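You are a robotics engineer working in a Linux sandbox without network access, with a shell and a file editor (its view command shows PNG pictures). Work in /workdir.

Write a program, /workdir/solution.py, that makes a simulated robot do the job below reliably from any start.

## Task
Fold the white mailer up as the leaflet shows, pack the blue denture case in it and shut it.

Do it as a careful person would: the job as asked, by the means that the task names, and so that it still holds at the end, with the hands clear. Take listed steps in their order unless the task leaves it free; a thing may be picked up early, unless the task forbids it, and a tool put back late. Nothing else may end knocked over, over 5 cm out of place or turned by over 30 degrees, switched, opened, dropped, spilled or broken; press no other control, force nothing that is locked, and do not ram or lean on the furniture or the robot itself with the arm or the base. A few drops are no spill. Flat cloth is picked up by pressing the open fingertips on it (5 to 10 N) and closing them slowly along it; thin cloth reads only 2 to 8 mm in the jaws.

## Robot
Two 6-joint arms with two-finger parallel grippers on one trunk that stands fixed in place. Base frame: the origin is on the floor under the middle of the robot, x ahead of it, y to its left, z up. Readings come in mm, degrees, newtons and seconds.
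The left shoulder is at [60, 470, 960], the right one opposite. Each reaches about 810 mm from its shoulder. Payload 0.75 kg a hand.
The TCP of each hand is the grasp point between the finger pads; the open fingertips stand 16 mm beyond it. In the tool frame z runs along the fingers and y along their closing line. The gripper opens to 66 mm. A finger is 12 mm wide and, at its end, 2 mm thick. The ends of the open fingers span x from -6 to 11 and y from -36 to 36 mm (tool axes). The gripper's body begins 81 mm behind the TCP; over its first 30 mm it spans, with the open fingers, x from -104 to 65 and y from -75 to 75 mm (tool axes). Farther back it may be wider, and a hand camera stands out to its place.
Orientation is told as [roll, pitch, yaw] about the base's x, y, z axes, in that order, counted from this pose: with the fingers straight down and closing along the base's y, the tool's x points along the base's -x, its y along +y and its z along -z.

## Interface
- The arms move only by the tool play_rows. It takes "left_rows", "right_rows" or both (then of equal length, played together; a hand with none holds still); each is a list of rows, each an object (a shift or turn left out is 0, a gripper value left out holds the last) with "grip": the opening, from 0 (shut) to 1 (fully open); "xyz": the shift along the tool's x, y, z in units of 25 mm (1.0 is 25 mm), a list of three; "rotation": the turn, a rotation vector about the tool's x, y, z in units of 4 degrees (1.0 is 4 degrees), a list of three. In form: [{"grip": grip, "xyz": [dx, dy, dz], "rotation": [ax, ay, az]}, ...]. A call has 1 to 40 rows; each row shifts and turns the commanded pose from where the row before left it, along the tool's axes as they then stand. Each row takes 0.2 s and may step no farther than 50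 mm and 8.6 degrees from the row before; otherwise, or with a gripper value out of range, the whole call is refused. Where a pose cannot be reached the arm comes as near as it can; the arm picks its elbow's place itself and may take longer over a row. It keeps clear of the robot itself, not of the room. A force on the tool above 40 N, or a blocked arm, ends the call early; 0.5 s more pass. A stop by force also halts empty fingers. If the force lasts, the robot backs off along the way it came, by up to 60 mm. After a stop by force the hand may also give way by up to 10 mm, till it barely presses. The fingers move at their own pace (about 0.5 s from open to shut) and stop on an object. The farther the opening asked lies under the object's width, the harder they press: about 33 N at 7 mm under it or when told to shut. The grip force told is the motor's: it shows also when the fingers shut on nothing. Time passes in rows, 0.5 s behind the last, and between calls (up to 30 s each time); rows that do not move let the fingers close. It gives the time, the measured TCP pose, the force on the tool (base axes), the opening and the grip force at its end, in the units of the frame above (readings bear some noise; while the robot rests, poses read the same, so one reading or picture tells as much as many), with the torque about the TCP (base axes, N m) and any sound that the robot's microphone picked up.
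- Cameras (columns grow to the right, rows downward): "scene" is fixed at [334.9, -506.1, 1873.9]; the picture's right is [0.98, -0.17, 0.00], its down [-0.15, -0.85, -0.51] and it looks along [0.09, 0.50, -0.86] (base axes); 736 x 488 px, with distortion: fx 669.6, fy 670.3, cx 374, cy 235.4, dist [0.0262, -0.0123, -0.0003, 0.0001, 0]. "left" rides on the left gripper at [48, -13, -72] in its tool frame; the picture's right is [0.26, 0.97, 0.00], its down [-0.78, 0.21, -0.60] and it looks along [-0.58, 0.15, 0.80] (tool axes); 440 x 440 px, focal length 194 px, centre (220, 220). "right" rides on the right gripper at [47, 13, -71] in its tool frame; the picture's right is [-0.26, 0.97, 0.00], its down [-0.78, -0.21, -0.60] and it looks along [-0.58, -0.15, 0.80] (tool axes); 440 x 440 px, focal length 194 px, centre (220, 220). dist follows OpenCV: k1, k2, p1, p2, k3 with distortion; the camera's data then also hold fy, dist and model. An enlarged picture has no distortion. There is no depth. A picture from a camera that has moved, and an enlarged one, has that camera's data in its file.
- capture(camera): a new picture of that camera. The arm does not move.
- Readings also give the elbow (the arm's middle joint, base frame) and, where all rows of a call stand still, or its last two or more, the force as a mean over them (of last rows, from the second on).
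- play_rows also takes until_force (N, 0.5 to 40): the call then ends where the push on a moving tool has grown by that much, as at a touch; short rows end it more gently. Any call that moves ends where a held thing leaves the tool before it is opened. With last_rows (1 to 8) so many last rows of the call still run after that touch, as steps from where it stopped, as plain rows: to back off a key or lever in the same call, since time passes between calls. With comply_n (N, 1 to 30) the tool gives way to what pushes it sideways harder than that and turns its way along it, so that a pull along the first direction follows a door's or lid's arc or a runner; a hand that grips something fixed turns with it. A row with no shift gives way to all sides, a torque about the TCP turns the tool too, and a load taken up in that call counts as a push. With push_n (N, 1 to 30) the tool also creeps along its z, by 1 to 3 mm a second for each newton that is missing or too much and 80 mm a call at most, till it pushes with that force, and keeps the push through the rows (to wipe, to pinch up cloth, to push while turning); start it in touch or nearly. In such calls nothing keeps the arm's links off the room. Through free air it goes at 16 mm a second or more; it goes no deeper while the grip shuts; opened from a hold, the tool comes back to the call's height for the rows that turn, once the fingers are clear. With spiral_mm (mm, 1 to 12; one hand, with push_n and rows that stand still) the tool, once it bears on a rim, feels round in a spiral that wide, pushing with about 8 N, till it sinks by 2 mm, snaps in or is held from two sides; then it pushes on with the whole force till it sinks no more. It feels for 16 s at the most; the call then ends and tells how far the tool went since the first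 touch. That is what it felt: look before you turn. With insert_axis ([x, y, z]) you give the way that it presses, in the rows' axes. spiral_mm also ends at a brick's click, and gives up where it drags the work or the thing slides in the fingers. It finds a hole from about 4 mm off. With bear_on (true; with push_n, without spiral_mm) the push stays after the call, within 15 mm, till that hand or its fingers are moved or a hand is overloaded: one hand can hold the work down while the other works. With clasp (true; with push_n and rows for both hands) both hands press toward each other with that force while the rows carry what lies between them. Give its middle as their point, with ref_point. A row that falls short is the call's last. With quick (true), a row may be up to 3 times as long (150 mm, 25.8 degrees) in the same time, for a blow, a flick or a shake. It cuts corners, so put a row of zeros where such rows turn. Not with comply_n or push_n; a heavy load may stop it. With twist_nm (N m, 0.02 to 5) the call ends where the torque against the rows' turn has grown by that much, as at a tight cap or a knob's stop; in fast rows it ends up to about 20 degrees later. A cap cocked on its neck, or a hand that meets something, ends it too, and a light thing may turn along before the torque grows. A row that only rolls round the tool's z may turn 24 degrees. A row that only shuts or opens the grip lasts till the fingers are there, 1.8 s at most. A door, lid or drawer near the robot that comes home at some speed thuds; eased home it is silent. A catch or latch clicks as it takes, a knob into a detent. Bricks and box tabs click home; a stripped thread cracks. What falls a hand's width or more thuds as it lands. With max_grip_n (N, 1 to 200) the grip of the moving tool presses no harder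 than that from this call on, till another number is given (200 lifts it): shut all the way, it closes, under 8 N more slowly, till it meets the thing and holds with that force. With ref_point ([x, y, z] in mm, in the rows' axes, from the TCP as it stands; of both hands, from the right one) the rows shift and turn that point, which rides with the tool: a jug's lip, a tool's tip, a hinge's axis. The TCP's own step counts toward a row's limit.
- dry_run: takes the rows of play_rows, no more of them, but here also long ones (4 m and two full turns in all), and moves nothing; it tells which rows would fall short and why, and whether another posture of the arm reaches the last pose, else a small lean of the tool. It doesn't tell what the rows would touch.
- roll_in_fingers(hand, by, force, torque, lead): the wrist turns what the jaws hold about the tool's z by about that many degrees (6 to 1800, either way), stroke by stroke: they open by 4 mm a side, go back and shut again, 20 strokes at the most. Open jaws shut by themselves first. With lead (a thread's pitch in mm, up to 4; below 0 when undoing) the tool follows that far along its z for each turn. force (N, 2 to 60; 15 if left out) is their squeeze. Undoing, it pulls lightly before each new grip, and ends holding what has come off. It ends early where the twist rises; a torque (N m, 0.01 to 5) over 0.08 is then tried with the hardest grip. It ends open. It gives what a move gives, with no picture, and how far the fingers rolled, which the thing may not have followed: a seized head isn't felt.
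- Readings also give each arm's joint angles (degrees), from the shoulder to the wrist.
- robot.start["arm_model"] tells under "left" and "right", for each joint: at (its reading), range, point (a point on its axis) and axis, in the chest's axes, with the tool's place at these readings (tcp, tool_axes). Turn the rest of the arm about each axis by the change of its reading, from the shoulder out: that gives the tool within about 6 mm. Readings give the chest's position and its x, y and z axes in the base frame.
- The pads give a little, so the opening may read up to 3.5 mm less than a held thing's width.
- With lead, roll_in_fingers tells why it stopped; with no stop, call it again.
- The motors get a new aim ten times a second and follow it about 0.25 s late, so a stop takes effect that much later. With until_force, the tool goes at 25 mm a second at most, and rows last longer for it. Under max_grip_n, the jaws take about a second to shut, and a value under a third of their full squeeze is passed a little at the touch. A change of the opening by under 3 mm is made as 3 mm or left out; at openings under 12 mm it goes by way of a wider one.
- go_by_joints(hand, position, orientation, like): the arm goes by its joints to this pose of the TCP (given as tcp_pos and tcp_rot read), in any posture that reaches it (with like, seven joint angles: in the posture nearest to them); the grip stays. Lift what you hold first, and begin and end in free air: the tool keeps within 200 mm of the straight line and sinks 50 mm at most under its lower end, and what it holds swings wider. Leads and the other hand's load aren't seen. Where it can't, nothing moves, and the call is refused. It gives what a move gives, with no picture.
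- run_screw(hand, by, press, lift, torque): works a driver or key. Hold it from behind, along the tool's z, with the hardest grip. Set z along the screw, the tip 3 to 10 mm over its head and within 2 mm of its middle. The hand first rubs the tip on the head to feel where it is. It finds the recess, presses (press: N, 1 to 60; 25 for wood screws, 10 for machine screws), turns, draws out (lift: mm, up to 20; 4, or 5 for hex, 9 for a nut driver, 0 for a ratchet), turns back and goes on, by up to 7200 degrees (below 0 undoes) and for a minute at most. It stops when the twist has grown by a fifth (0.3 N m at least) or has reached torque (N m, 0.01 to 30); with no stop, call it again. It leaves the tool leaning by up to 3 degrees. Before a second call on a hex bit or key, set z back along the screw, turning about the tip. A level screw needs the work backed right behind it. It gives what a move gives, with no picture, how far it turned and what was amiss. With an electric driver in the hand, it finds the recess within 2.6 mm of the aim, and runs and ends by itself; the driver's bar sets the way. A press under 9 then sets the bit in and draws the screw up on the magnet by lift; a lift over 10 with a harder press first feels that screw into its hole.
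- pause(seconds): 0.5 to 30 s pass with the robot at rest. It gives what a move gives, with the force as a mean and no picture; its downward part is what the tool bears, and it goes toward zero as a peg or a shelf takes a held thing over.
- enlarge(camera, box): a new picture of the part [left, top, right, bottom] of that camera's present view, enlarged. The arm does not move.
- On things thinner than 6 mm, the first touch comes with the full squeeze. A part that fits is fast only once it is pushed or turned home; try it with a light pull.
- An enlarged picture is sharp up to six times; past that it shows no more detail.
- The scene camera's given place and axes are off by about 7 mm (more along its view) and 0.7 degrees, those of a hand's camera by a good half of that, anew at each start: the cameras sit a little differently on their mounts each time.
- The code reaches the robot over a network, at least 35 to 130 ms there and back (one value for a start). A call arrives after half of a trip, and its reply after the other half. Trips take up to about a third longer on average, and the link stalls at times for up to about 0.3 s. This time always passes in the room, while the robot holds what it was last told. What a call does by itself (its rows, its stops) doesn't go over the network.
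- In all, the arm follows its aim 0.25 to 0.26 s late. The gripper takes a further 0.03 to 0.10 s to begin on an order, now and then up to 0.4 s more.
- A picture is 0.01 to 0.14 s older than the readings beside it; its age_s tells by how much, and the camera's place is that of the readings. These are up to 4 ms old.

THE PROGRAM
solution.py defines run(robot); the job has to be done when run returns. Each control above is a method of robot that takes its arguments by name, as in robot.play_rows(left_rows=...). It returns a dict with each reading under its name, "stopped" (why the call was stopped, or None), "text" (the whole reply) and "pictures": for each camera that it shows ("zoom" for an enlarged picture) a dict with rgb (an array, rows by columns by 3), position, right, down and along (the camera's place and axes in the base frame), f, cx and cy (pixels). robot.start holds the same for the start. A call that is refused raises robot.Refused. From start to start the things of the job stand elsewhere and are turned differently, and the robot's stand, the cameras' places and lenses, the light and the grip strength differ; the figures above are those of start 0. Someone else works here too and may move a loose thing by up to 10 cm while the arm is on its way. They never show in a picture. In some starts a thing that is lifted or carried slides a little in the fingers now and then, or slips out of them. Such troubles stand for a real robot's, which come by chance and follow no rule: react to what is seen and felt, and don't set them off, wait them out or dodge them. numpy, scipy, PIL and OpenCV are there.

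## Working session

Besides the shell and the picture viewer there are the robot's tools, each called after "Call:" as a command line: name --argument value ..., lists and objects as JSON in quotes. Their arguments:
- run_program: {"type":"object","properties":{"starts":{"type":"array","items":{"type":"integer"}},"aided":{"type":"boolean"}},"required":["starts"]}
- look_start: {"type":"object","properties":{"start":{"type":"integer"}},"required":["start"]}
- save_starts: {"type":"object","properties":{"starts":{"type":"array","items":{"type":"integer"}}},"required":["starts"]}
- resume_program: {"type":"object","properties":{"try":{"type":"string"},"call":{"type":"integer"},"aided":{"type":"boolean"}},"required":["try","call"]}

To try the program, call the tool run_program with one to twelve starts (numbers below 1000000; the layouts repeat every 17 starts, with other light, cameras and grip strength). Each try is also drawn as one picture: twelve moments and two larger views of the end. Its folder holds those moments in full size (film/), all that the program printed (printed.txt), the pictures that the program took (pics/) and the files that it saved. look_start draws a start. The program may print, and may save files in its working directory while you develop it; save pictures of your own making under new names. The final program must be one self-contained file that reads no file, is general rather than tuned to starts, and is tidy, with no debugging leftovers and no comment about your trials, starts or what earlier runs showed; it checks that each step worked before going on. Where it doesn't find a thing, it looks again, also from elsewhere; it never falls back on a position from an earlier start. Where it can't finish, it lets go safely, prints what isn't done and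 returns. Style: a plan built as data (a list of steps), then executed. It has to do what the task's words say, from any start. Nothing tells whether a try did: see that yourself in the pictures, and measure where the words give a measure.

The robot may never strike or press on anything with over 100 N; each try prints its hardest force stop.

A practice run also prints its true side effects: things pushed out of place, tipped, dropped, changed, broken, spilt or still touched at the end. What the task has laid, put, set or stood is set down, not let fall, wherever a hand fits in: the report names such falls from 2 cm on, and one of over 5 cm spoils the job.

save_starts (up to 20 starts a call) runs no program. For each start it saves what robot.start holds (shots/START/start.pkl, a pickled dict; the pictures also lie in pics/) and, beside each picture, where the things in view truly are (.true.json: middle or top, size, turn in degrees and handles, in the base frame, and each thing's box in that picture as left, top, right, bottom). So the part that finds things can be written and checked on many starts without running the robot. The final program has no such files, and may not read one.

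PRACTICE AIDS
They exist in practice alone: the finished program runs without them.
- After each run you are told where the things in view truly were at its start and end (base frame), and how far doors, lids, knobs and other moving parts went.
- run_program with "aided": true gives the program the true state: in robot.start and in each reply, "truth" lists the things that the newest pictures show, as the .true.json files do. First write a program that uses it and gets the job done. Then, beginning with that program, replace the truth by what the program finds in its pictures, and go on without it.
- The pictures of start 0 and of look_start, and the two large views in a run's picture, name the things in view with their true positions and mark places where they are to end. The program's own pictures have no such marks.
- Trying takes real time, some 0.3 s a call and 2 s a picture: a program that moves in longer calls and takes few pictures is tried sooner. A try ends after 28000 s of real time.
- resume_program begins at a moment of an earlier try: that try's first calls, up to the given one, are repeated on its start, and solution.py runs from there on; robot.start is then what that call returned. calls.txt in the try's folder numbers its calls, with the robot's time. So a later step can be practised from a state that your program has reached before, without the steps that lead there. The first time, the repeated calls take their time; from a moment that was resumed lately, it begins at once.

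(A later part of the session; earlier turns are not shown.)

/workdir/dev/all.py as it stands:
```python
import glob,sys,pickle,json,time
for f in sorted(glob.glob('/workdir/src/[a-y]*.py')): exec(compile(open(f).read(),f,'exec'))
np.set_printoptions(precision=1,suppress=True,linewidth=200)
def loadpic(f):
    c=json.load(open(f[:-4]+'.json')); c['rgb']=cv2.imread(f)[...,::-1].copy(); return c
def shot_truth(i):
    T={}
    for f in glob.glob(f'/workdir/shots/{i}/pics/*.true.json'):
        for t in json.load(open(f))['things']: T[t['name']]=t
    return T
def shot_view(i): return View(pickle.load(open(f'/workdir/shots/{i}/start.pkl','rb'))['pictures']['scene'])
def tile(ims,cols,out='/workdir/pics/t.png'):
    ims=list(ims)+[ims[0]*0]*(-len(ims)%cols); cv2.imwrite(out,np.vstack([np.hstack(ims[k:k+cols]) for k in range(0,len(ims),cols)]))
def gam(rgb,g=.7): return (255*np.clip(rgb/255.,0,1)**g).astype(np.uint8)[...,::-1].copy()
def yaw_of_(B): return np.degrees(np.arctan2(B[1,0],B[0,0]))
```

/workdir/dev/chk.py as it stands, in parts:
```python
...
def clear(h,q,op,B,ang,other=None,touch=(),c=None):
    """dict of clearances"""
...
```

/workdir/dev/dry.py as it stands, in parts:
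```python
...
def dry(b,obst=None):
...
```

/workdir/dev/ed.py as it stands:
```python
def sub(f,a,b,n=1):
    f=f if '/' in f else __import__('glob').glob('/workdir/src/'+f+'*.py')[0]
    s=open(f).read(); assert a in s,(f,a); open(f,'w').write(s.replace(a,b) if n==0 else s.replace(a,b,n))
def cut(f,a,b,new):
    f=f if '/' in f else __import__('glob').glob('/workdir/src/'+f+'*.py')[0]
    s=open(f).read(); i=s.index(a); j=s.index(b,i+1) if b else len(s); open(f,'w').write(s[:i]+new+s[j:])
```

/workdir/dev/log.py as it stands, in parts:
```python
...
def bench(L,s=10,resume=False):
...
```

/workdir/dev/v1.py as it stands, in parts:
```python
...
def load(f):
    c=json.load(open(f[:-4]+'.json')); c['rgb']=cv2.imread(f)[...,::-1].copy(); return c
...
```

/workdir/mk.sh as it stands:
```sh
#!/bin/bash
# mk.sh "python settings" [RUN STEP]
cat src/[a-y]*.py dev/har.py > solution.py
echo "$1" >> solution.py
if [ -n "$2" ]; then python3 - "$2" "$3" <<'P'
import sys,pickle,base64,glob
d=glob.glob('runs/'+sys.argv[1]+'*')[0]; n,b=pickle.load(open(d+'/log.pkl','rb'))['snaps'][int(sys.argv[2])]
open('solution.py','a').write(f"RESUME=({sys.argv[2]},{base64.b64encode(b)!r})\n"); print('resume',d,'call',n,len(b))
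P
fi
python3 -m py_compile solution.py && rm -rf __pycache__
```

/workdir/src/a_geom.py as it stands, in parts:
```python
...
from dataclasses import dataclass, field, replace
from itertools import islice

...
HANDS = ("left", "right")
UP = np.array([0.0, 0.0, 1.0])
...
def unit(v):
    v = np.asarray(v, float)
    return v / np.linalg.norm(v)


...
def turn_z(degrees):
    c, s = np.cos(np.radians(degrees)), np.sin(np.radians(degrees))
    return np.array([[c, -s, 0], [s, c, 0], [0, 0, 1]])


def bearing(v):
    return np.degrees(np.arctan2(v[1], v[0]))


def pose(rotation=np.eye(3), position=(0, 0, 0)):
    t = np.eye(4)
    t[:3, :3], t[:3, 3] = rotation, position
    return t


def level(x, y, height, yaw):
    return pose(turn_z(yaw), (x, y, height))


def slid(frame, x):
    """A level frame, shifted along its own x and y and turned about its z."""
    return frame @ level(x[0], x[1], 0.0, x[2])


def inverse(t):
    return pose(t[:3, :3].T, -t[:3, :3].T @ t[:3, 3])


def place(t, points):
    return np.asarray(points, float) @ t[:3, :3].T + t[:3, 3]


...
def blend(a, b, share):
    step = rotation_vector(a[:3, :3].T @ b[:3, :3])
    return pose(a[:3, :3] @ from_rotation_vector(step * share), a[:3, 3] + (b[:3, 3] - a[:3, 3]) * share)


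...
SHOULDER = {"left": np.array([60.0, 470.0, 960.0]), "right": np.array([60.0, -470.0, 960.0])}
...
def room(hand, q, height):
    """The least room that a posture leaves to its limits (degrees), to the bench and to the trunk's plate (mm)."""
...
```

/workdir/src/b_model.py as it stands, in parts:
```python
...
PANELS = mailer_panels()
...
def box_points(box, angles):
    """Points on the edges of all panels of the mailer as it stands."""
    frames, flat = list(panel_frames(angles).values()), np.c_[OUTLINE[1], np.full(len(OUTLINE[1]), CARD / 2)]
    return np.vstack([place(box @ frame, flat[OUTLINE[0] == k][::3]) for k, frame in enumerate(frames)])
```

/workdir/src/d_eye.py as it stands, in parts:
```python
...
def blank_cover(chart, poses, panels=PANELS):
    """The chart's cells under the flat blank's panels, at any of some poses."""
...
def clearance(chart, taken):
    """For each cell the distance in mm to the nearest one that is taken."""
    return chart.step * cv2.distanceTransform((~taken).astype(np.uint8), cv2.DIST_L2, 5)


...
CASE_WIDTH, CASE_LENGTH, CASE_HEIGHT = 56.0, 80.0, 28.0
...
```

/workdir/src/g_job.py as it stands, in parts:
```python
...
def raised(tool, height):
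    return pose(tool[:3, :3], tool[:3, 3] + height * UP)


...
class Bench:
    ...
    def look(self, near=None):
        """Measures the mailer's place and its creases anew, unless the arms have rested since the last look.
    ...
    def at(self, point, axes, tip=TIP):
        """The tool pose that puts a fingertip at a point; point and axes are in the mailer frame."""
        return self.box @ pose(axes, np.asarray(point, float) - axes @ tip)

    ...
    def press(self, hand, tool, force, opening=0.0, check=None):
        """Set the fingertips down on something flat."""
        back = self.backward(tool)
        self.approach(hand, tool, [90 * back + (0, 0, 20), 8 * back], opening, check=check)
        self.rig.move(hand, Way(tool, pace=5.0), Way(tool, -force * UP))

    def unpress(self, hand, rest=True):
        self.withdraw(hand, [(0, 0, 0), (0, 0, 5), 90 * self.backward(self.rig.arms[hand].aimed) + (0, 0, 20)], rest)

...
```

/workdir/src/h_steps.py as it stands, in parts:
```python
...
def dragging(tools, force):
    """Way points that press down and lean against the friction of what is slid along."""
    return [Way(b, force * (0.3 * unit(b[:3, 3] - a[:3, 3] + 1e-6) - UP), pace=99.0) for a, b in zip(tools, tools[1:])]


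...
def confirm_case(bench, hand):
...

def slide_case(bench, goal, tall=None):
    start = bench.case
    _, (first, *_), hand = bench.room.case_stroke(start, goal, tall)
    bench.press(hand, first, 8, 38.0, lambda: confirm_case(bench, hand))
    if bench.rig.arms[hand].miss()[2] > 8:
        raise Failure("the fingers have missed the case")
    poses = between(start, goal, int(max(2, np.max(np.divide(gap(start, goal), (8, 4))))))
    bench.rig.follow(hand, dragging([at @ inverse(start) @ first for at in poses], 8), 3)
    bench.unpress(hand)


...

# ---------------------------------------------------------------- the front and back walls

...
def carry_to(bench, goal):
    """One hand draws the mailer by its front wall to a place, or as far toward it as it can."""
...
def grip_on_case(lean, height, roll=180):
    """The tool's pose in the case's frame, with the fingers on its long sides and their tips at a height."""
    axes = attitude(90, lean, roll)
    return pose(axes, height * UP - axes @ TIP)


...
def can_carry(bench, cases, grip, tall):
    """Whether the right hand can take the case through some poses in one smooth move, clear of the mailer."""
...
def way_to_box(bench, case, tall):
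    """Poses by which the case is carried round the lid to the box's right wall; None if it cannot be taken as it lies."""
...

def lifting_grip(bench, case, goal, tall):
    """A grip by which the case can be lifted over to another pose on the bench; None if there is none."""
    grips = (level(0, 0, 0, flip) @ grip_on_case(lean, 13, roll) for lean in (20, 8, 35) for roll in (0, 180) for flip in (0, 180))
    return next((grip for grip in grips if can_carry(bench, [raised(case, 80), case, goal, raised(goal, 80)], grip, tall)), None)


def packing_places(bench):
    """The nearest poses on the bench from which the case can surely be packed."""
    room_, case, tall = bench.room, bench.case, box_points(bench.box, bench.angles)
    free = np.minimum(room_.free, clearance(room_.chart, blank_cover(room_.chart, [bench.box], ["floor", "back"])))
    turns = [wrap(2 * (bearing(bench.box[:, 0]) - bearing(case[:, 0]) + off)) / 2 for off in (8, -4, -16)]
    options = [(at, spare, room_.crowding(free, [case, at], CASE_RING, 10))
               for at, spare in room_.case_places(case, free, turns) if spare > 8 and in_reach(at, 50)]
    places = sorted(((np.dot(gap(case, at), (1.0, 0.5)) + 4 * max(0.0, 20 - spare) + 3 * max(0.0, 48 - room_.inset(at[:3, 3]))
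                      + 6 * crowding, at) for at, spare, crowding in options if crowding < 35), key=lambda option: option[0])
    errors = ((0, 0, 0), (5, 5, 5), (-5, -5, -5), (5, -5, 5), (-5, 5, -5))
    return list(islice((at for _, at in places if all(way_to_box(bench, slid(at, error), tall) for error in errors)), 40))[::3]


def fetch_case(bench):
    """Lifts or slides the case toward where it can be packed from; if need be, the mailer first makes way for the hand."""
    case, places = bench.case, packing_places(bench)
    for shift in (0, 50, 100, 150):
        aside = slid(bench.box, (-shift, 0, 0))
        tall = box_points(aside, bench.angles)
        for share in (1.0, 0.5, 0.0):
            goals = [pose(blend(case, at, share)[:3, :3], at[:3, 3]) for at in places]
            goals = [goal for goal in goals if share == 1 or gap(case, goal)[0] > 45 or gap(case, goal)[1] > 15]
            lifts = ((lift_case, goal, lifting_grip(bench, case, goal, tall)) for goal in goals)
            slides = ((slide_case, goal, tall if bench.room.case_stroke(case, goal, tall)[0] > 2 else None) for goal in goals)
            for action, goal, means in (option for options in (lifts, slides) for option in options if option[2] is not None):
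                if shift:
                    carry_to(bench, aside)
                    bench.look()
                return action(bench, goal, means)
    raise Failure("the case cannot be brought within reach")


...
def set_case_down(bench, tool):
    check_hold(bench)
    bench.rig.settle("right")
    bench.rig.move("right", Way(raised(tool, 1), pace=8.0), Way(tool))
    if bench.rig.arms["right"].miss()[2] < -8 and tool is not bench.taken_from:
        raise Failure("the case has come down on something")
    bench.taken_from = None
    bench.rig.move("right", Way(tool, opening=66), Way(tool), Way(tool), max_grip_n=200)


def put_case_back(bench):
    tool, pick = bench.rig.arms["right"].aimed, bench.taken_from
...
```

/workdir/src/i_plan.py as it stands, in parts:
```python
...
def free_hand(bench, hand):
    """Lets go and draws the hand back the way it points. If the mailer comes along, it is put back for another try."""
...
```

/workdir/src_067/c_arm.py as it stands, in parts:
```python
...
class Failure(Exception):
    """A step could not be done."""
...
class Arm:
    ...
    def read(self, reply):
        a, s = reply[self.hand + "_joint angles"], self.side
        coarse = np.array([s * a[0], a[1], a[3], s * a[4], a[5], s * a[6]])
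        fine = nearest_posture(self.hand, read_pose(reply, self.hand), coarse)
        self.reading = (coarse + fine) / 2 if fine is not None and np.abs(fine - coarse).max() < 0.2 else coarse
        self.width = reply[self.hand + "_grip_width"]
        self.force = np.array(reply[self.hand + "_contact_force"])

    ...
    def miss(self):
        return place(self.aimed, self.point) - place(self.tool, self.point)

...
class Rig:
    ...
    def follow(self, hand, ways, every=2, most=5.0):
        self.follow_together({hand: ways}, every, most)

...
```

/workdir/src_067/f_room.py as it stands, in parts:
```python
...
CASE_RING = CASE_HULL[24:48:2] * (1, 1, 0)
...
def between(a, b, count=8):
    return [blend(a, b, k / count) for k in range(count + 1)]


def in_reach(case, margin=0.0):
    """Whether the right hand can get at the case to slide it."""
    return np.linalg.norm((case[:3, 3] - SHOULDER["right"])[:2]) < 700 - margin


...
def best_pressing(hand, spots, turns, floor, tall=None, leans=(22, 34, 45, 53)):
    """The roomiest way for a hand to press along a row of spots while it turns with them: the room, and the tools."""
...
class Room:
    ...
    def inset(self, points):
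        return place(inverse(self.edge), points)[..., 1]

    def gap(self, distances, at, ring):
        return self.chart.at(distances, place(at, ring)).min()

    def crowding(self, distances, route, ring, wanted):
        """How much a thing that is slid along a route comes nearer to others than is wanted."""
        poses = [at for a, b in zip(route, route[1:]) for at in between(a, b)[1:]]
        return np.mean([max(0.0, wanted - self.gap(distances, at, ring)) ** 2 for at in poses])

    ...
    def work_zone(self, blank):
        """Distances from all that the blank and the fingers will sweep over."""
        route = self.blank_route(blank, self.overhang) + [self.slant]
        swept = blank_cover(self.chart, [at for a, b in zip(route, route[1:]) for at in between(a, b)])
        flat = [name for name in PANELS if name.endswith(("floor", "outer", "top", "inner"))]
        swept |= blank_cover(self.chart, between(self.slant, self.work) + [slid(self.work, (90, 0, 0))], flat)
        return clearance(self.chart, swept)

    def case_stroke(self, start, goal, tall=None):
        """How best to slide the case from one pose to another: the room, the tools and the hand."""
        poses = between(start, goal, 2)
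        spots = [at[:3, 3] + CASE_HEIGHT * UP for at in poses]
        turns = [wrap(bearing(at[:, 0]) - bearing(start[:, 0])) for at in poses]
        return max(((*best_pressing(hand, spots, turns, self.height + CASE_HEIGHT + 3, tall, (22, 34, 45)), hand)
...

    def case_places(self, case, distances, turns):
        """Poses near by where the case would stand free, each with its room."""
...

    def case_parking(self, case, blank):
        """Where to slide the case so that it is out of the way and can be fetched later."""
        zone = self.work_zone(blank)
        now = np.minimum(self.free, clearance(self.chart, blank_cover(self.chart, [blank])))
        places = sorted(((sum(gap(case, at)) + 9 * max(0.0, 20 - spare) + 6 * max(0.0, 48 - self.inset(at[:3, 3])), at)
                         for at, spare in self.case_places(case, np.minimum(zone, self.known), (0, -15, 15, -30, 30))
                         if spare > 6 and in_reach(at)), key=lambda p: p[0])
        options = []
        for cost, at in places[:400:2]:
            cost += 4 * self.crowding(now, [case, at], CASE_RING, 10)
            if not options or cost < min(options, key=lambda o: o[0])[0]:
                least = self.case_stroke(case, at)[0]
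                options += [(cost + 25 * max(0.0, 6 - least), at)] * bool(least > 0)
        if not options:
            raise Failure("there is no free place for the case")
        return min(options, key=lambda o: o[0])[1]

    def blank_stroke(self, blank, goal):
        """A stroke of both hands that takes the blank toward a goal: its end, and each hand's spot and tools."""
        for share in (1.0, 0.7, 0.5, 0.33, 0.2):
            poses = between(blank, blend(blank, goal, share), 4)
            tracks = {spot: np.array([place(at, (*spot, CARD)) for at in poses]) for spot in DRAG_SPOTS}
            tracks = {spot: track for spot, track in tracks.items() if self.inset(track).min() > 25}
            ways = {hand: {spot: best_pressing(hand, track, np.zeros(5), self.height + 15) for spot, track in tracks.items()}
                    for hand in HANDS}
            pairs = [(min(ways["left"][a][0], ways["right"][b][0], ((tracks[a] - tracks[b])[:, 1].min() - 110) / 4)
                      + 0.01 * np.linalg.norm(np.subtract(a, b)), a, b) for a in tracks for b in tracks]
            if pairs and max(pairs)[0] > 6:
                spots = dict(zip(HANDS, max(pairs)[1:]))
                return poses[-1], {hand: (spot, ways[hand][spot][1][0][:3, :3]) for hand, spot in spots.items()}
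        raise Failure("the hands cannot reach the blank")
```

View /workdir/runs/070_start1004/film.png

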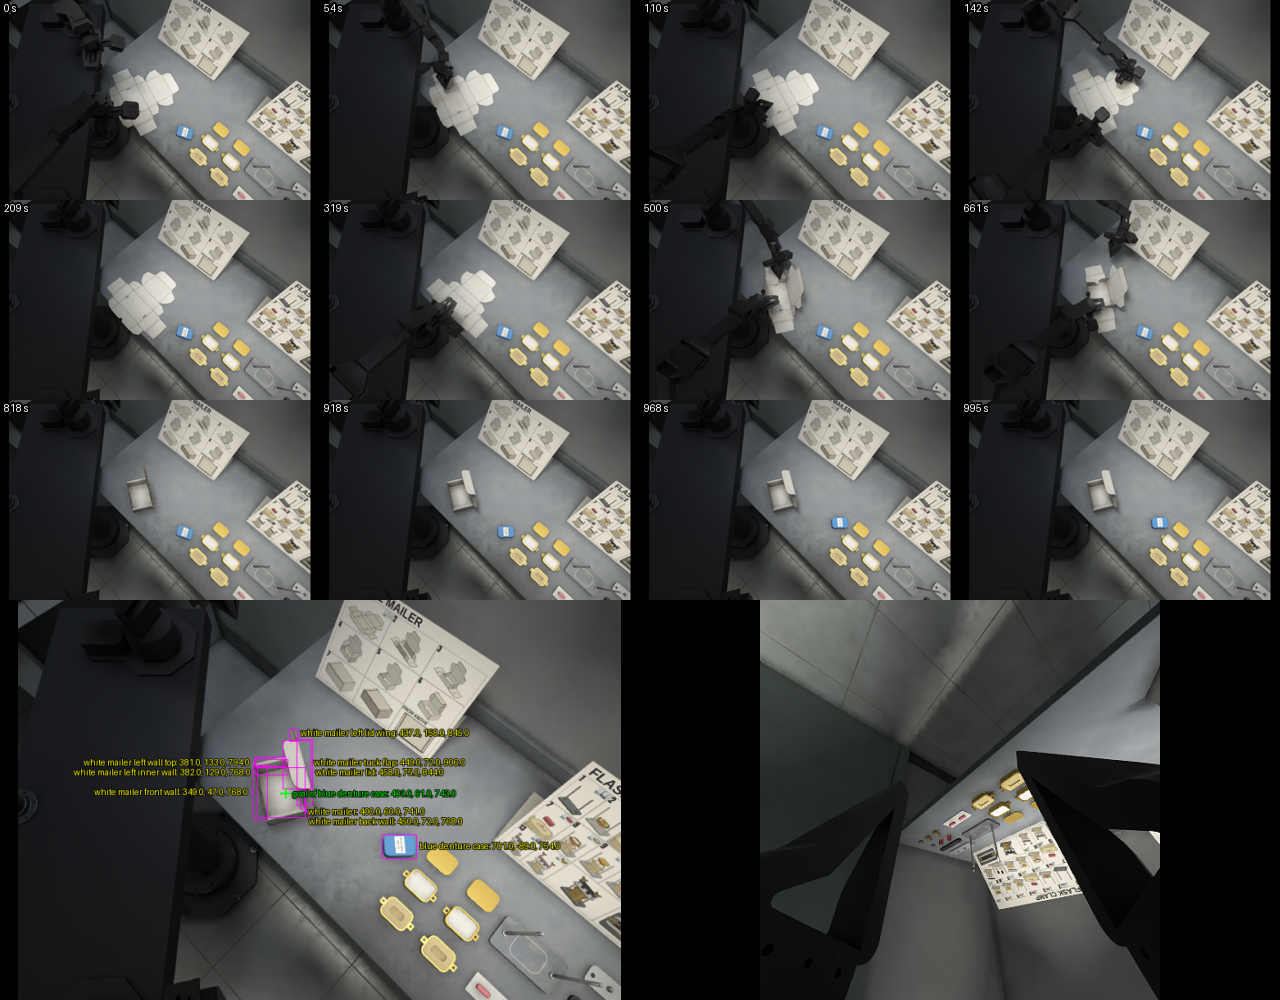

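```bash
cd /workdir && cat > /tmp/e3.py <<'E'
exec(open('dev/ed.py').read())
sub('f_','''        """Where to slide the case so that it is out of the way and can be fetched later."""''',
'''        """Where to slide the case so that it is out of the way and can be fetched later; None if it cannot be slid so."""''')
sub('f_','''        if not options:
            raise Failure("there is no free place for the case")
        return min(options, key=lambda o: o[0])[1]
''','''        return min(options, key=lambda o: o[0])[1] if options else None

    def case_pull(self, case, distances, tall):
        """How best to draw a far case nearer by the near part of its top: its goal, the first tool and the hand."""
        options = []
        for hand in HANDS:
            inward = (SHOULDER[hand] - case[:3, 3]) * (1, 1, 0)
            spots = place(case, CASE_RING * (0.6, 0.72, 0) + CASE_HEIGHT * UP)
            spot = spots[(spots @ inward).argmax()]
            for pull in (far * turn_z(swing) @ unit(inward) for far in (80, 45) for swing in range(-60, 61, 15)):
                goal = pose(position=pull) @ case
                least, tools = best_pressing(hand, [spot, spot + pull / 2, spot + pull], np.zeros(3), self.height + 20, tall,
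                                             (34, 45, 50, 54))
                cost = np.linalg.norm(inward - pull) + 3 * self.crowding(distances, [case, goal], CASE_RING, 10)
                if least > 0 and self.inset(goal[:3, 3]) > 34:
                    options.append((cost, goal, tools[0], hand))
        if not options:
            raise Failure("the case is out of reach")
        return min(options, key=lambda option: option[0])[1:]
''')
cut('h_','def slide_case(','# ---------------------------------------------------------------- the front and back','''def drag_case(bench, goal, first, hand, opening):
    start = bench.case
    bench.press(hand, first, 8, opening, lambda: confirm_case(bench, hand))
    if bench.rig.arms[hand].miss()[2] > 8:
        raise Failure("the fingers have missed the case")
    poses = between(start, goal, int(max(2, np.max(np.divide(gap(start, goal), (8, 4))))))
    bench.rig.follow(hand, dragging([at @ inverse(start) @ first for at in poses], 8), 3)
    bench.unpress(hand)


def slide_case(bench, goal, tall):
    _, tools, hand = bench.room.case_stroke(bench.case, goal, tall)
    drag_case(bench, goal, tools[0], hand, 38.0)


def draw_case_near(bench, free):
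    """For a case that lies too far off to be steered."""
    drag_case(bench, *bench.room.case_pull(bench.case, free, box_points(bench.box, bench.angles)), 14.0)


def clear_case(bench):
    goal = bench.room.case_parking(bench.case, bench.box)
    if goal is None:
        draw_case_near(bench, bench.room.free_round(bench.box))
    else:
        slide_case(bench, goal, box_points(bench.box, bench.angles))


''')
sub('f_','''    def gap(self, distances, at, ring):''','''    def free_round(self, blank, panels=PANELS):
        """Distances from the other things and from some flat panels of the mailer."""
        return np.minimum(self.free, clearance(self.chart, blank_cover(self.chart, [blank], panels)))

    def gap(self, distances, at, ring):''')
sub('f_','''        zone = self.work_zone(blank)
        now = np.minimum(self.free, clearance(self.chart, blank_cover(self.chart, [blank])))
''','''        zone, now = self.work_zone(blank), self.free_round(blank)
''')
sub('h_','''def packing_places(bench):''','''def packing_places(bench, free):''')
sub('h_','''    free = np.minimum(room_.free, clearance(room_.chart, blank_cover(room_.chart, [bench.box], ["floor", "back"])))
''','')
sub('h_','''    case, places = bench.case, packing_places(bench)
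''','''    free = bench.room.free_round(bench.box, ["floor", "back"])
    case, places = bench.case, packing_places(bench, free)
''')
sub('h_','''    raise Failure("the case cannot be brought within reach")''','''    draw_case_near(bench, free)''')
sub('i_','''    bench.taken_from = None
    for hand in sorted(bench.busy, key=lambda hand: bench.rig.arms[hand].force[2]):
        free_hand(bench, hand)
    bench.busy.clear()
''','''    bench.taken_from, springing = None, list(bench.unsure)
    for hand in sorted(bench.busy, key=lambda hand: bench.rig.arms[hand].force[2]):
        free_hand(bench, hand)
    bench.busy, bench.unsure = set(), springing
''')
E
python3 /tmp/e3.py && cat dev/dry.py && python3 - <<'E'
import json,glob
for t in json.load(open(glob.glob('/workdir/shots/1/pics/*scene.true.json')[0]))[:60]:
    if 'mailer' not in t['name']: print({k:t[k] for k in t if k in('name','centre','size','top')})
E
grep -l -E "roll the (left|right) wall over its ears:" runs/06[0-7]*/printed.txt; for r in runs/06[0-7]*; do tail -1 $r/printed.txt | grep -o -E "1[23]@[0-9]+\([^)]*\)" | sed "s|^|$r |"; done
```

```text
exec(open('/workdir/dev/snap.py').read())
import inspect
def dry(b,obst=None):
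    LOG=[]; b.pressed=set(); b.clicks_before=dict.fromkeys(HANDS,0); b.taken_from=None; b.rig.clicks=b.rig.calls=0; b.unsure=[]; b.bent=set(CREASES); b.seen_at=b.case_seen_at=None
    def play(traces,**o):
        w=[x.function for x in inspect.stack(0)[1:6] if x.function not in('move','sweep','follow_together')][:2]
        for h,tr in traces.items():
            a=b.rig.arms[h]; a.rows(tr); a.reading=a.goal-a.offsets; a.width=a.opening; o_=b.rig.arms[OTHER[h]]
            def pts(h,q): B,L=arm_points(h,q); return np.vstack([B,L[:8],place(forward(h,q),finger_edges(0,30,np.arange(0,68,10.)))])
            Q=pts(o_.hand,o_.goal)
            LOG.append(('<'.join(w),h[0],min(room(h,q,700) for q,_,_ in tr),min(np.linalg.norm(pts(h,q)[:,None]-Q,axis=2).min() for q,_,_ in tr),
                        min(np.linalg.norm(pts(h,q)[:,None]-obst,axis=2).min() for q,_,_ in tr) if obst is not None else 99,tr[-1][0]))
    b.rig.play=play; b.wait=lambda s:None; b.look=lambda:None; b.confirm=lambda *a:None
    return LOG
def report(name,LOG):
    if LOG: print(name,*[f'| {t} {min(LOG,key=lambda r:r[k])[k]:.0f} {min(LOG,key=lambda r:r[k])[1]}:{min(LOG,key=lambda r:r[k])[0]}' for k,t in((2,'room'),(3,'arms'),(4,'obst'))])
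    LOG.clear()Traceback (most recent call last):
  File "<stdin>", line 2, in <module>
KeyError: slice(None, 60, None)
tail: cannot open 'runs/065_start15/printed.txt' for reading: No such file or directory
```

```bash
cd /workdir && cat dev/snap.py | head -20; python3 - <<'E'
import json,glob
d=json.load(open(glob.glob('/workdir/shots/1/pics/*scene.true.json')[0])); print(d.keys())
E
cat > dev/t60.py <<'E'
import sys
exec(open('/workdir/dev/dry.py').read())
import copy,time
run_=sys.argv[1]; chance=np.random.default_rng(int(sys.argv[2]))
real_drag,real_lift=drag_case,lift_case
def confirm_case(b,h): pass
def holds_case(b,h): return True
def drag_case(b,goal,first,hand,opening): real_drag(b,goal,first,hand,opening); b.case=goal; DID.append(('pull' if opening<20 else 'slide')+hand[0])
def lift_case(b,goal,grip): real_lift(b,goal,grip); b.case=goal; DID.append('lift')
n=0
while n<int(sys.argv[3]):
    b=load(run_,15); b.room.slant=b.room.overhang; L=dry(b); DID=[]
    r=chance.uniform(690,770); a=np.radians(chance.uniform(22,52)); b.case=level(60+r*np.cos(a),-470+r*np.sin(a),b.room.height,chance.uniform(-90,90))
    if b.room.gap(b.room.free,b.case,CASE_RING)<3: continue
    n+=1; c0=b.case; t0=time.process_time()
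    try:
        for k in range(7):
            if way_to_box(b,b.case,box_points(b.box,b.angles)): DID.append('OK'); break
            if np.linalg.norm(b.box[:2,3]-b.room.work[:2,3])>25: carry_to(b,b.room.work); DID.append('work')
            fetch_case(b)
    except Failure as e: DID.append(str(e))
    print(round(r),c0[:2,3].round(),round(bearing(c0[:,0])),DID,'room',round(min([x[2] for x in L]+[99])),'cpu',round(time.process_time()-t0),flush=True)
E
(OMP_NUM_THREADS=1 timeout 500 python3 dev/t60.py 066_start35 1 14 > /tmp/o1 2>&1 & OMP_NUM_THREADS=1 timeout 500 python3 dev/t60.py 067_start47 2 14 > /tmp/o2 2>&1; wait); cat /tmp/o1; echo; cat /tmp/o2
```

```text
exec(open('/workdir/dev/all.py').read())
import zlib,base64
def load(run,step):
    d=sorted(glob.glob('/workdir/runs/'+run+'*'))[0]; n,blob=pickle.load(open(d+'/log.pkl','rb'))['snaps'][step]
    def rich(o):
        if isinstance(o,tuple) and len(o)==3 and isinstance(o[0],str) and o[0]=='OBJ':
            x=globals()[o[1]].__new__(globals()[o[1]]); x.__dict__.update({k:rich(v) for k,v in o[2].items()}); return x
        if isinstance(o,dict): return {k:rich(v) for k,v in o.items()}
        return o
    S=rich(pickle.loads(zlib.decompress(blob))); b=Bench.__new__(Bench); b.rig=Rig.__new__(Rig); b.rig.arms=S['arms']; b.eyes=S['eyes']; b.eyes.rig=b.rig
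    b.room,b.box,b.case,b.angles,b.busy=S['room'],S['box'],S['case'],dict(S['angles']),set(); b.S=S; b.dir=d
    return b
def room_pic(b,extra=(),scale=2):
    R=b.room; ch=R.chart
    f=sorted(glob.glob(b.dir+'/pics/*_scene.png')); f=[x for x in f if int(x.split('/')[-1][:3])<62][-1]; v=View(loadpic(f)); v.frame=b.eyes.scene.frame
    c2=Chart(v,R.height,2.); im=gam(c2.rgb,.6); im[cv2.resize(R.free.astype(np.float32),im.shape[1::-1])<1]=(0,0,255)
    def draw(at,ring,col):
        for p in c2.indices(place(at,ring)): cv2.circle(im,tuple(int(x) for x in p),1,col,-1)
    draw(R.overhang,RIM[::2],(0,255,0)); draw(R.work,box_points(np.eye(4),{'front':89,'back':89})[::2],(255,255,0))
    for at,ring,col in extra: draw(at,ring,col)
dict_keys(['time_s', 'things'])
731 [525.  94.] -64 ['the case is out of reach'] room 99 cpu 5
766 [714. -71.] -14 ['pullr', 'slider', 'OK'] room -2 cpu 7
756 [685. -44.] 9 ['pullr', 'slider', 'slider', 'OK'] room -1 cpu 9
692 [553.  16.] 7 ['slider', 'OK'] room 3 cpu 4
716 [561.  42.] -35 ['slider', 'OK'] room 4 cpu 4
726 [ 713. -151.] -17 ['slider', 'OK'] room 5 cpu 2
706 [ 672. -118.] 45 ['slider', 'OK'] room 10 cpu 2
712 [632. -46.] 87 ['slider', 'OK'] room 5 cpu 2
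767 [614.  60.] 7 ['pulll', 'pulll', 'pulll', 'pulll', 'pulll', 'pulll', 'pulll'] room 6 cpu 18
752 [633.  17.] 75 ['pulll', 'pulll', 'pulll', 'pulll', 'pulll', 'pulll', 'the case is out of reach'] room 2 cpu 19
693 [607. -45.] -7 ['slider', 'OK'] room 4 cpu 3
695 [583. -12.] 63 ['slider', 'OK'] room 12 cpu 4
737 [ 700. -103.] 61 ['pullr', 'slider', 'OK'] room 7 cpu 7
731 [641. -27.] 46 ['slider', 'OK'] room 5 cpu 2

725 [598.  16.] -14 ['slider', 'OK'] room 5 cpu 3
741 [526. 106.] 33 ['the case is out of reach'] room 99 cpu 1
731 [542.  79.] 50 ['the case is out of reach'] room 99 cpu 1
715 [522.  76.] -5 ['the case is out of reach'] room 99 cpu 1
706 [528.  59.] 32 ['the case is out of reach'] room 99 cpu 1
758 [629.  31.] -17 ['slidel', 'work', 'lift', 'OK'] room 5 cpu 7
725 [538.  75.] 20 ['the case is out of reach'] room 99 cpu 1
727 [537.  78.] 60 ['the case is out of reach'] room 99 cpu 1
721 [512.  92.] 17 ['the case is out of reach'] room 99 cpu 1
731 [520.  97.] -49 ['the case is out of reach'] room 99 cpu 1
714 [521.  75.] 51 ['the case is out of reach'] room 99 cpu 1
735 [579.  51.] -78 ['slidel', 'OK'] room 7 cpu 5
762 [570.  97.] 53 ['pulll', 'pulll', 'pulll', 'pulll', 'pulll', 'the case is out of reach'] room 10 cpu 4
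694 [494.  72.] 21 ['the case is out of reach'] room 99 cpu 1
```

```bash
cd /workdir && cat > /tmp/e4.py <<'E'
exec(open('dev/ed.py').read())
sub('a_','from itertools import islice','from functools import partial\nfrom itertools import islice, product')
cut('f_','    def case_pull(','    def blank_stroke','''    def case_pull(self, case, distances, tall):
        """How a hand at full stretch best draws the case toward the right arm, by the middle or the near part of its top:
        the goal, the first tool and the hand; None if no hand can."""
        top, homeward = case[:3, 3] + CASE_HEIGHT * UP, (SHOULDER["right"] - case[:3, 3]) * (1, 1, 0)
        pulls = [far * turn_z(swing) @ unit(homeward) for far in (80, 45) for swing in range(-60, 61, 15)]
        costs = [np.linalg.norm(homeward - pull) + 3 * self.crowding(distances, [case, pose(position=pull) @ case], CASE_RING, 10)
                 for pull in pulls]
        for k, hand, share in product(np.argsort(costs), ("right", "left"), (0.0, 0.7)):
            goal, inward = pose(position=pulls[k]) @ case, unit((SHOULDER[hand] - top) * (1, 1, 0))
            spot = top + share * max(CASE_RING @ case[:3, :3].T * 0.95, key=lambda point: point @ inward)
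            spots = [spot + 65 * inward + 78 * UP, spot, spot + pulls[k]]
            if costs[k] < np.linalg.norm(homeward) + 60 and self.inset(goal[:3, 3]) > 34:
                least, tools = best_pressing(hand, spots, np.zeros(3), self.height + 20, tall, (34, 45, 50, 54))
                if least > 0:
                    return goal, tools[1], hand
        return None

''')
sub('f_','top + share * max(CASE_RING @ case[:3, :3].T * 0.95,','top + share * max(CASE_RING @ case[:3, :3].T,')
sub('f_','(0.0, 0.7)):','(0.0, 0.66)):')
cut('h_','def slide_case(','# ---------------------------------------------------------------- the front and back','''def sliding_to(bench, goal, tall, wanted):
    """The action that steers the case to a pose, if a hand has the wanted room for it."""
    least, tools, hand = bench.room.case_stroke(bench.case, goal, tall)
    return partial(drag_case, bench, goal, tools[0], hand, 38.0) if least > wanted else None


def pulling(bench, free, tall):
    """The action that draws the case nearer, where it lies too far off to be steered."""
    pull = bench.room.case_pull(bench.case, free, tall)
    return pull and partial(drag_case, bench, *pull, 14.0)


def clear_case(bench):
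    goal, tall = bench.room.case_parking(bench.case, bench.box), box_points(bench.box, bench.angles)
    action = None if goal is None else sliding_to(bench, goal, tall, -5)
    action = action or pulling(bench, bench.room.free_round(bench.box), tall)
    if not action:
        raise Failure("there is no way to a free place for the case")
    action()


''')
cut('h_','def lifting_grip(','def packing_places','''def lifting_to(bench, goal, tall):
    """The action that lifts the case over to another pose on the bench, if there is a grip for it."""
    cases = [raised(bench.case, 80), bench.case, goal, raised(goal, 80)]
    grips = (level(0, 0, 0, flip) @ grip_on_case(lean, 13, roll) for lean in (20, 8, 35) for roll in (0, 180) for flip in (0, 180))
    return next((partial(lift_case, bench, goal, grip) for grip in grips if can_carry(bench, cases, grip, tall)), None)


''')
cut('h_','def fetch_case(','def holds_case','''def steering(bench, places, tall):
    """The action that lifts or slides the case to one of some places, turned as it should lie there or nearly so."""
    case = bench.case
    for share in (1.0, 0.5, 0.0):
        goals = [pose(blend(case, at, share)[:3, :3], at[:3, 3]) for at in places]
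        goals = [goal for goal in goals if share == 1 or gap(case, goal)[0] > 45 or gap(case, goal)[1] > 15]
        for means, goal in product((lifting_to, partial(sliding_to, wanted=2)), goals):
            action = means(bench, goal, tall)
            if action:
                return action
    return None


def fetch_case(bench):
    """Brings the case toward where it can be packed from; if need be, the mailer first makes way for the hand."""
    free = bench.room.free_round(bench.box, ["floor", "back"])
    ways = partial(steering, bench, packing_places(bench, free)), partial(pulling, bench, free)
    for way, shift in product(ways, (0, 50, 100, 150)):
        aside = slid(bench.box, (-shift, 0, 0))
        action = way(box_points(aside, bench.angles))
        if action:
            if shift:
                carry_to(bench, aside)
                bench.look()
            return action()
    raise Failure("the case is out of reach")


''')
E
python3 /tmp/e4.py && (OMP_NUM_THREADS=1 timeout 550 python3 dev/t60.py 066_start35 1 14 > /tmp/o1 2>&1 & OMP_NUM_THREADS=1 timeout 550 python3 dev/t60.py 067_start47 2 14 > /tmp/o2 2>&1; wait); cat /tmp/o1; echo; cat /tmp/o2
```

```text
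731 [525.  94.] -64 ['the case is out of reach'] room 99 cpu 5
766 [714. -71.] -14 ['pullr', 'slider', 'OK'] room -1 cpu 7
756 [685. -44.] 9 ['pullr', 'slider', 'slider', 'OK'] room -1 cpu 9
692 [553.  16.] 7 ['slider', 'OK'] room 3 cpu 4
716 [561.  42.] -35 ['slider', 'OK'] room 4 cpu 4
726 [ 713. -151.] -17 ['slider', 'OK'] room 5 cpu 2
706 [ 672. -118.] 45 ['slider', 'OK'] room 10 cpu 2
712 [632. -46.] 87 ['slider', 'OK'] room 5 cpu 2
767 [614.  60.] 7 ['pulll', 'slider', 'OK'] room 3 cpu 9
752 [633.  17.] 75 ['pulll', 'slider', 'OK'] room 8 cpu 8
693 [607. -45.] -7 ['slider', 'OK'] room 4 cpu 3
695 [583. -12.] 63 ['slider', 'OK'] room 12 cpu 4
737 [ 700. -103.] 61 ['pullr', 'slider', 'OK'] room 7 cpu 7
731 [641. -27.] 46 ['slider', 'OK'] room 5 cpu 2

725 [598.  16.] -14 ['slider', 'OK'] room 5 cpu 3
741 [526. 106.] 33 ['pullr', 'work', 'slider', 'OK'] room 7 cpu 2
731 [542.  79.] 50 ['pullr', 'work', 'slider', 'OK'] room 6 cpu 5
715 [522.  76.] -5 ['the case is out of reach'] room 99 cpu 0
706 [528.  59.] 32 ['the case is out of reach'] room 99 cpu 0
758 [629.  31.] -17 ['slidel', 'work', 'lift', 'OK'] room 5 cpu 7
725 [538.  75.] 20 ['pullr', 'work', 'slider', 'OK'] room 9 cpu 4
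727 [537.  78.] 60 ['the case is out of reach'] room 99 cpu 0
721 [512.  92.] 17 ['the case is out of reach'] room 99 cpu 0
731 [520.  97.] -49 ['the case is out of reach'] room 99 cpu 0
714 [521.  75.] 51 ['the case is out of reach'] room 99 cpu 0
735 [579.  51.] -78 ['slidel', 'OK'] room 7 cpu 5
762 [570.  97.] 53 ['pulll', 'slider', 'OK'] room 5 cpu 4
694 [494.  72.] 21 ['the case is out of reach'] room 99 cpu 0
```

```bash
cd /workdir && cat > /tmp/e5.py <<'E'
exec(open('dev/ed.py').read())
sub('h_','''    free = bench.room.free_round(bench.box, ["floor", "back"])
''','''    free = bench.room.free_round(bench.box, ["floor"])
''')
sub('h_','''    options = [(at, spare, room_.crowding(free, [case, at], CASE_RING, 10))
               for at, spare in room_.case_places(case, free, turns) if spare > 8 and in_reach(at, 50)]''',
'''    places = room_.case_places(case, room_.free_round(bench.box, ["floor", "back"]), turns)
    options = [(at, spare, room_.crowding(free, [case, at], CASE_RING, 10)) for at, spare in places if spare > 8 and in_reach(at, 50)]''')
E
python3 /tmp/e5.py && (OMP_NUM_THREADS=1 timeout 550 python3 dev/t60.py 066_start35 3 12 > /tmp/o1 2>&1 & OMP_NUM_THREADS=1 timeout 550 python3 dev/t60.py 067_start47 2 14 > /tmp/o2 2>&1; wait); cat /tmp/o1; echo; cat /tmp/o2; ./mk.sh "USE_TRUTH=False"
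```

```text
697 [ 669. -131.] 54 ['slider', 'OK'] room 10 cpu 2
699 [641. -82.] 3 ['slider', 'lift', 'OK'] room 6 cpu 4
724 [618.  -8.] 43 ['slider', 'OK'] room 6 cpu 3
767 [720. -81.] 27 ['the case is out of reach'] room 99 cpu 6
746 [701. -88.] -90 ['pullr', 'OK'] room 5 cpu 5
768 [719. -75.] -33 ['the case is out of reach'] room 99 cpu 6
761 [647.  15.] -5 ['pulll', 'slider', 'OK'] room 4 cpu 10
714 [571.  28.] 40 ['slider', 'OK'] room 7 cpu 5
707 [543.  47.] 28 ['slider', 'OK'] room 5 cpu 5
745 [572.  71.] -13 ['slidel', 'OK'] room 6 cpu 6
751 [559.  91.] -72 ['slidel', 'OK'] room 5 cpu 6
758 [690. -48.] -4 ['pullr', 'slider', 'OK'] room -1 cpu 8

725 [598.  16.] -14 ['slider', 'OK'] room 6 cpu 4
741 [526. 106.] 33 ['pullr', 'work', 'slider', 'OK'] room 5 cpu 12
731 [542.  79.] 50 ['slidel', 'OK'] room 5 cpu 5
715 [522.  76.] -5 ['slider', 'OK'] room 8 cpu 5
706 [528.  59.] 32 ['slider', 'OK'] room 8 cpu 4
758 [629.  31.] -17 ['slidel', 'work', 'lift', 'OK'] room 5 cpu 7
725 [538.  75.] 20 ['slider', 'OK'] room 5 cpu 5
727 [537.  78.] 60 ['slider', 'OK'] room 5 cpu 5
721 [512.  92.] 17 ['slider', 'OK'] room 5 cpu 5
731 [520.  97.] -49 ['pullr', 'OK'] room 9 cpu 8
714 [521.  75.] 51 ['slider', 'OK'] room 9 cpu 5
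735 [579.  51.] -78 ['slidel', 'OK'] room 8 cpu 5
762 [570.  97.] 53 ['slidel', 'OK'] room 6 cpu 5
694 [494.  72.] 21 ['slider', 'OK'] room 8 cpu 2
```

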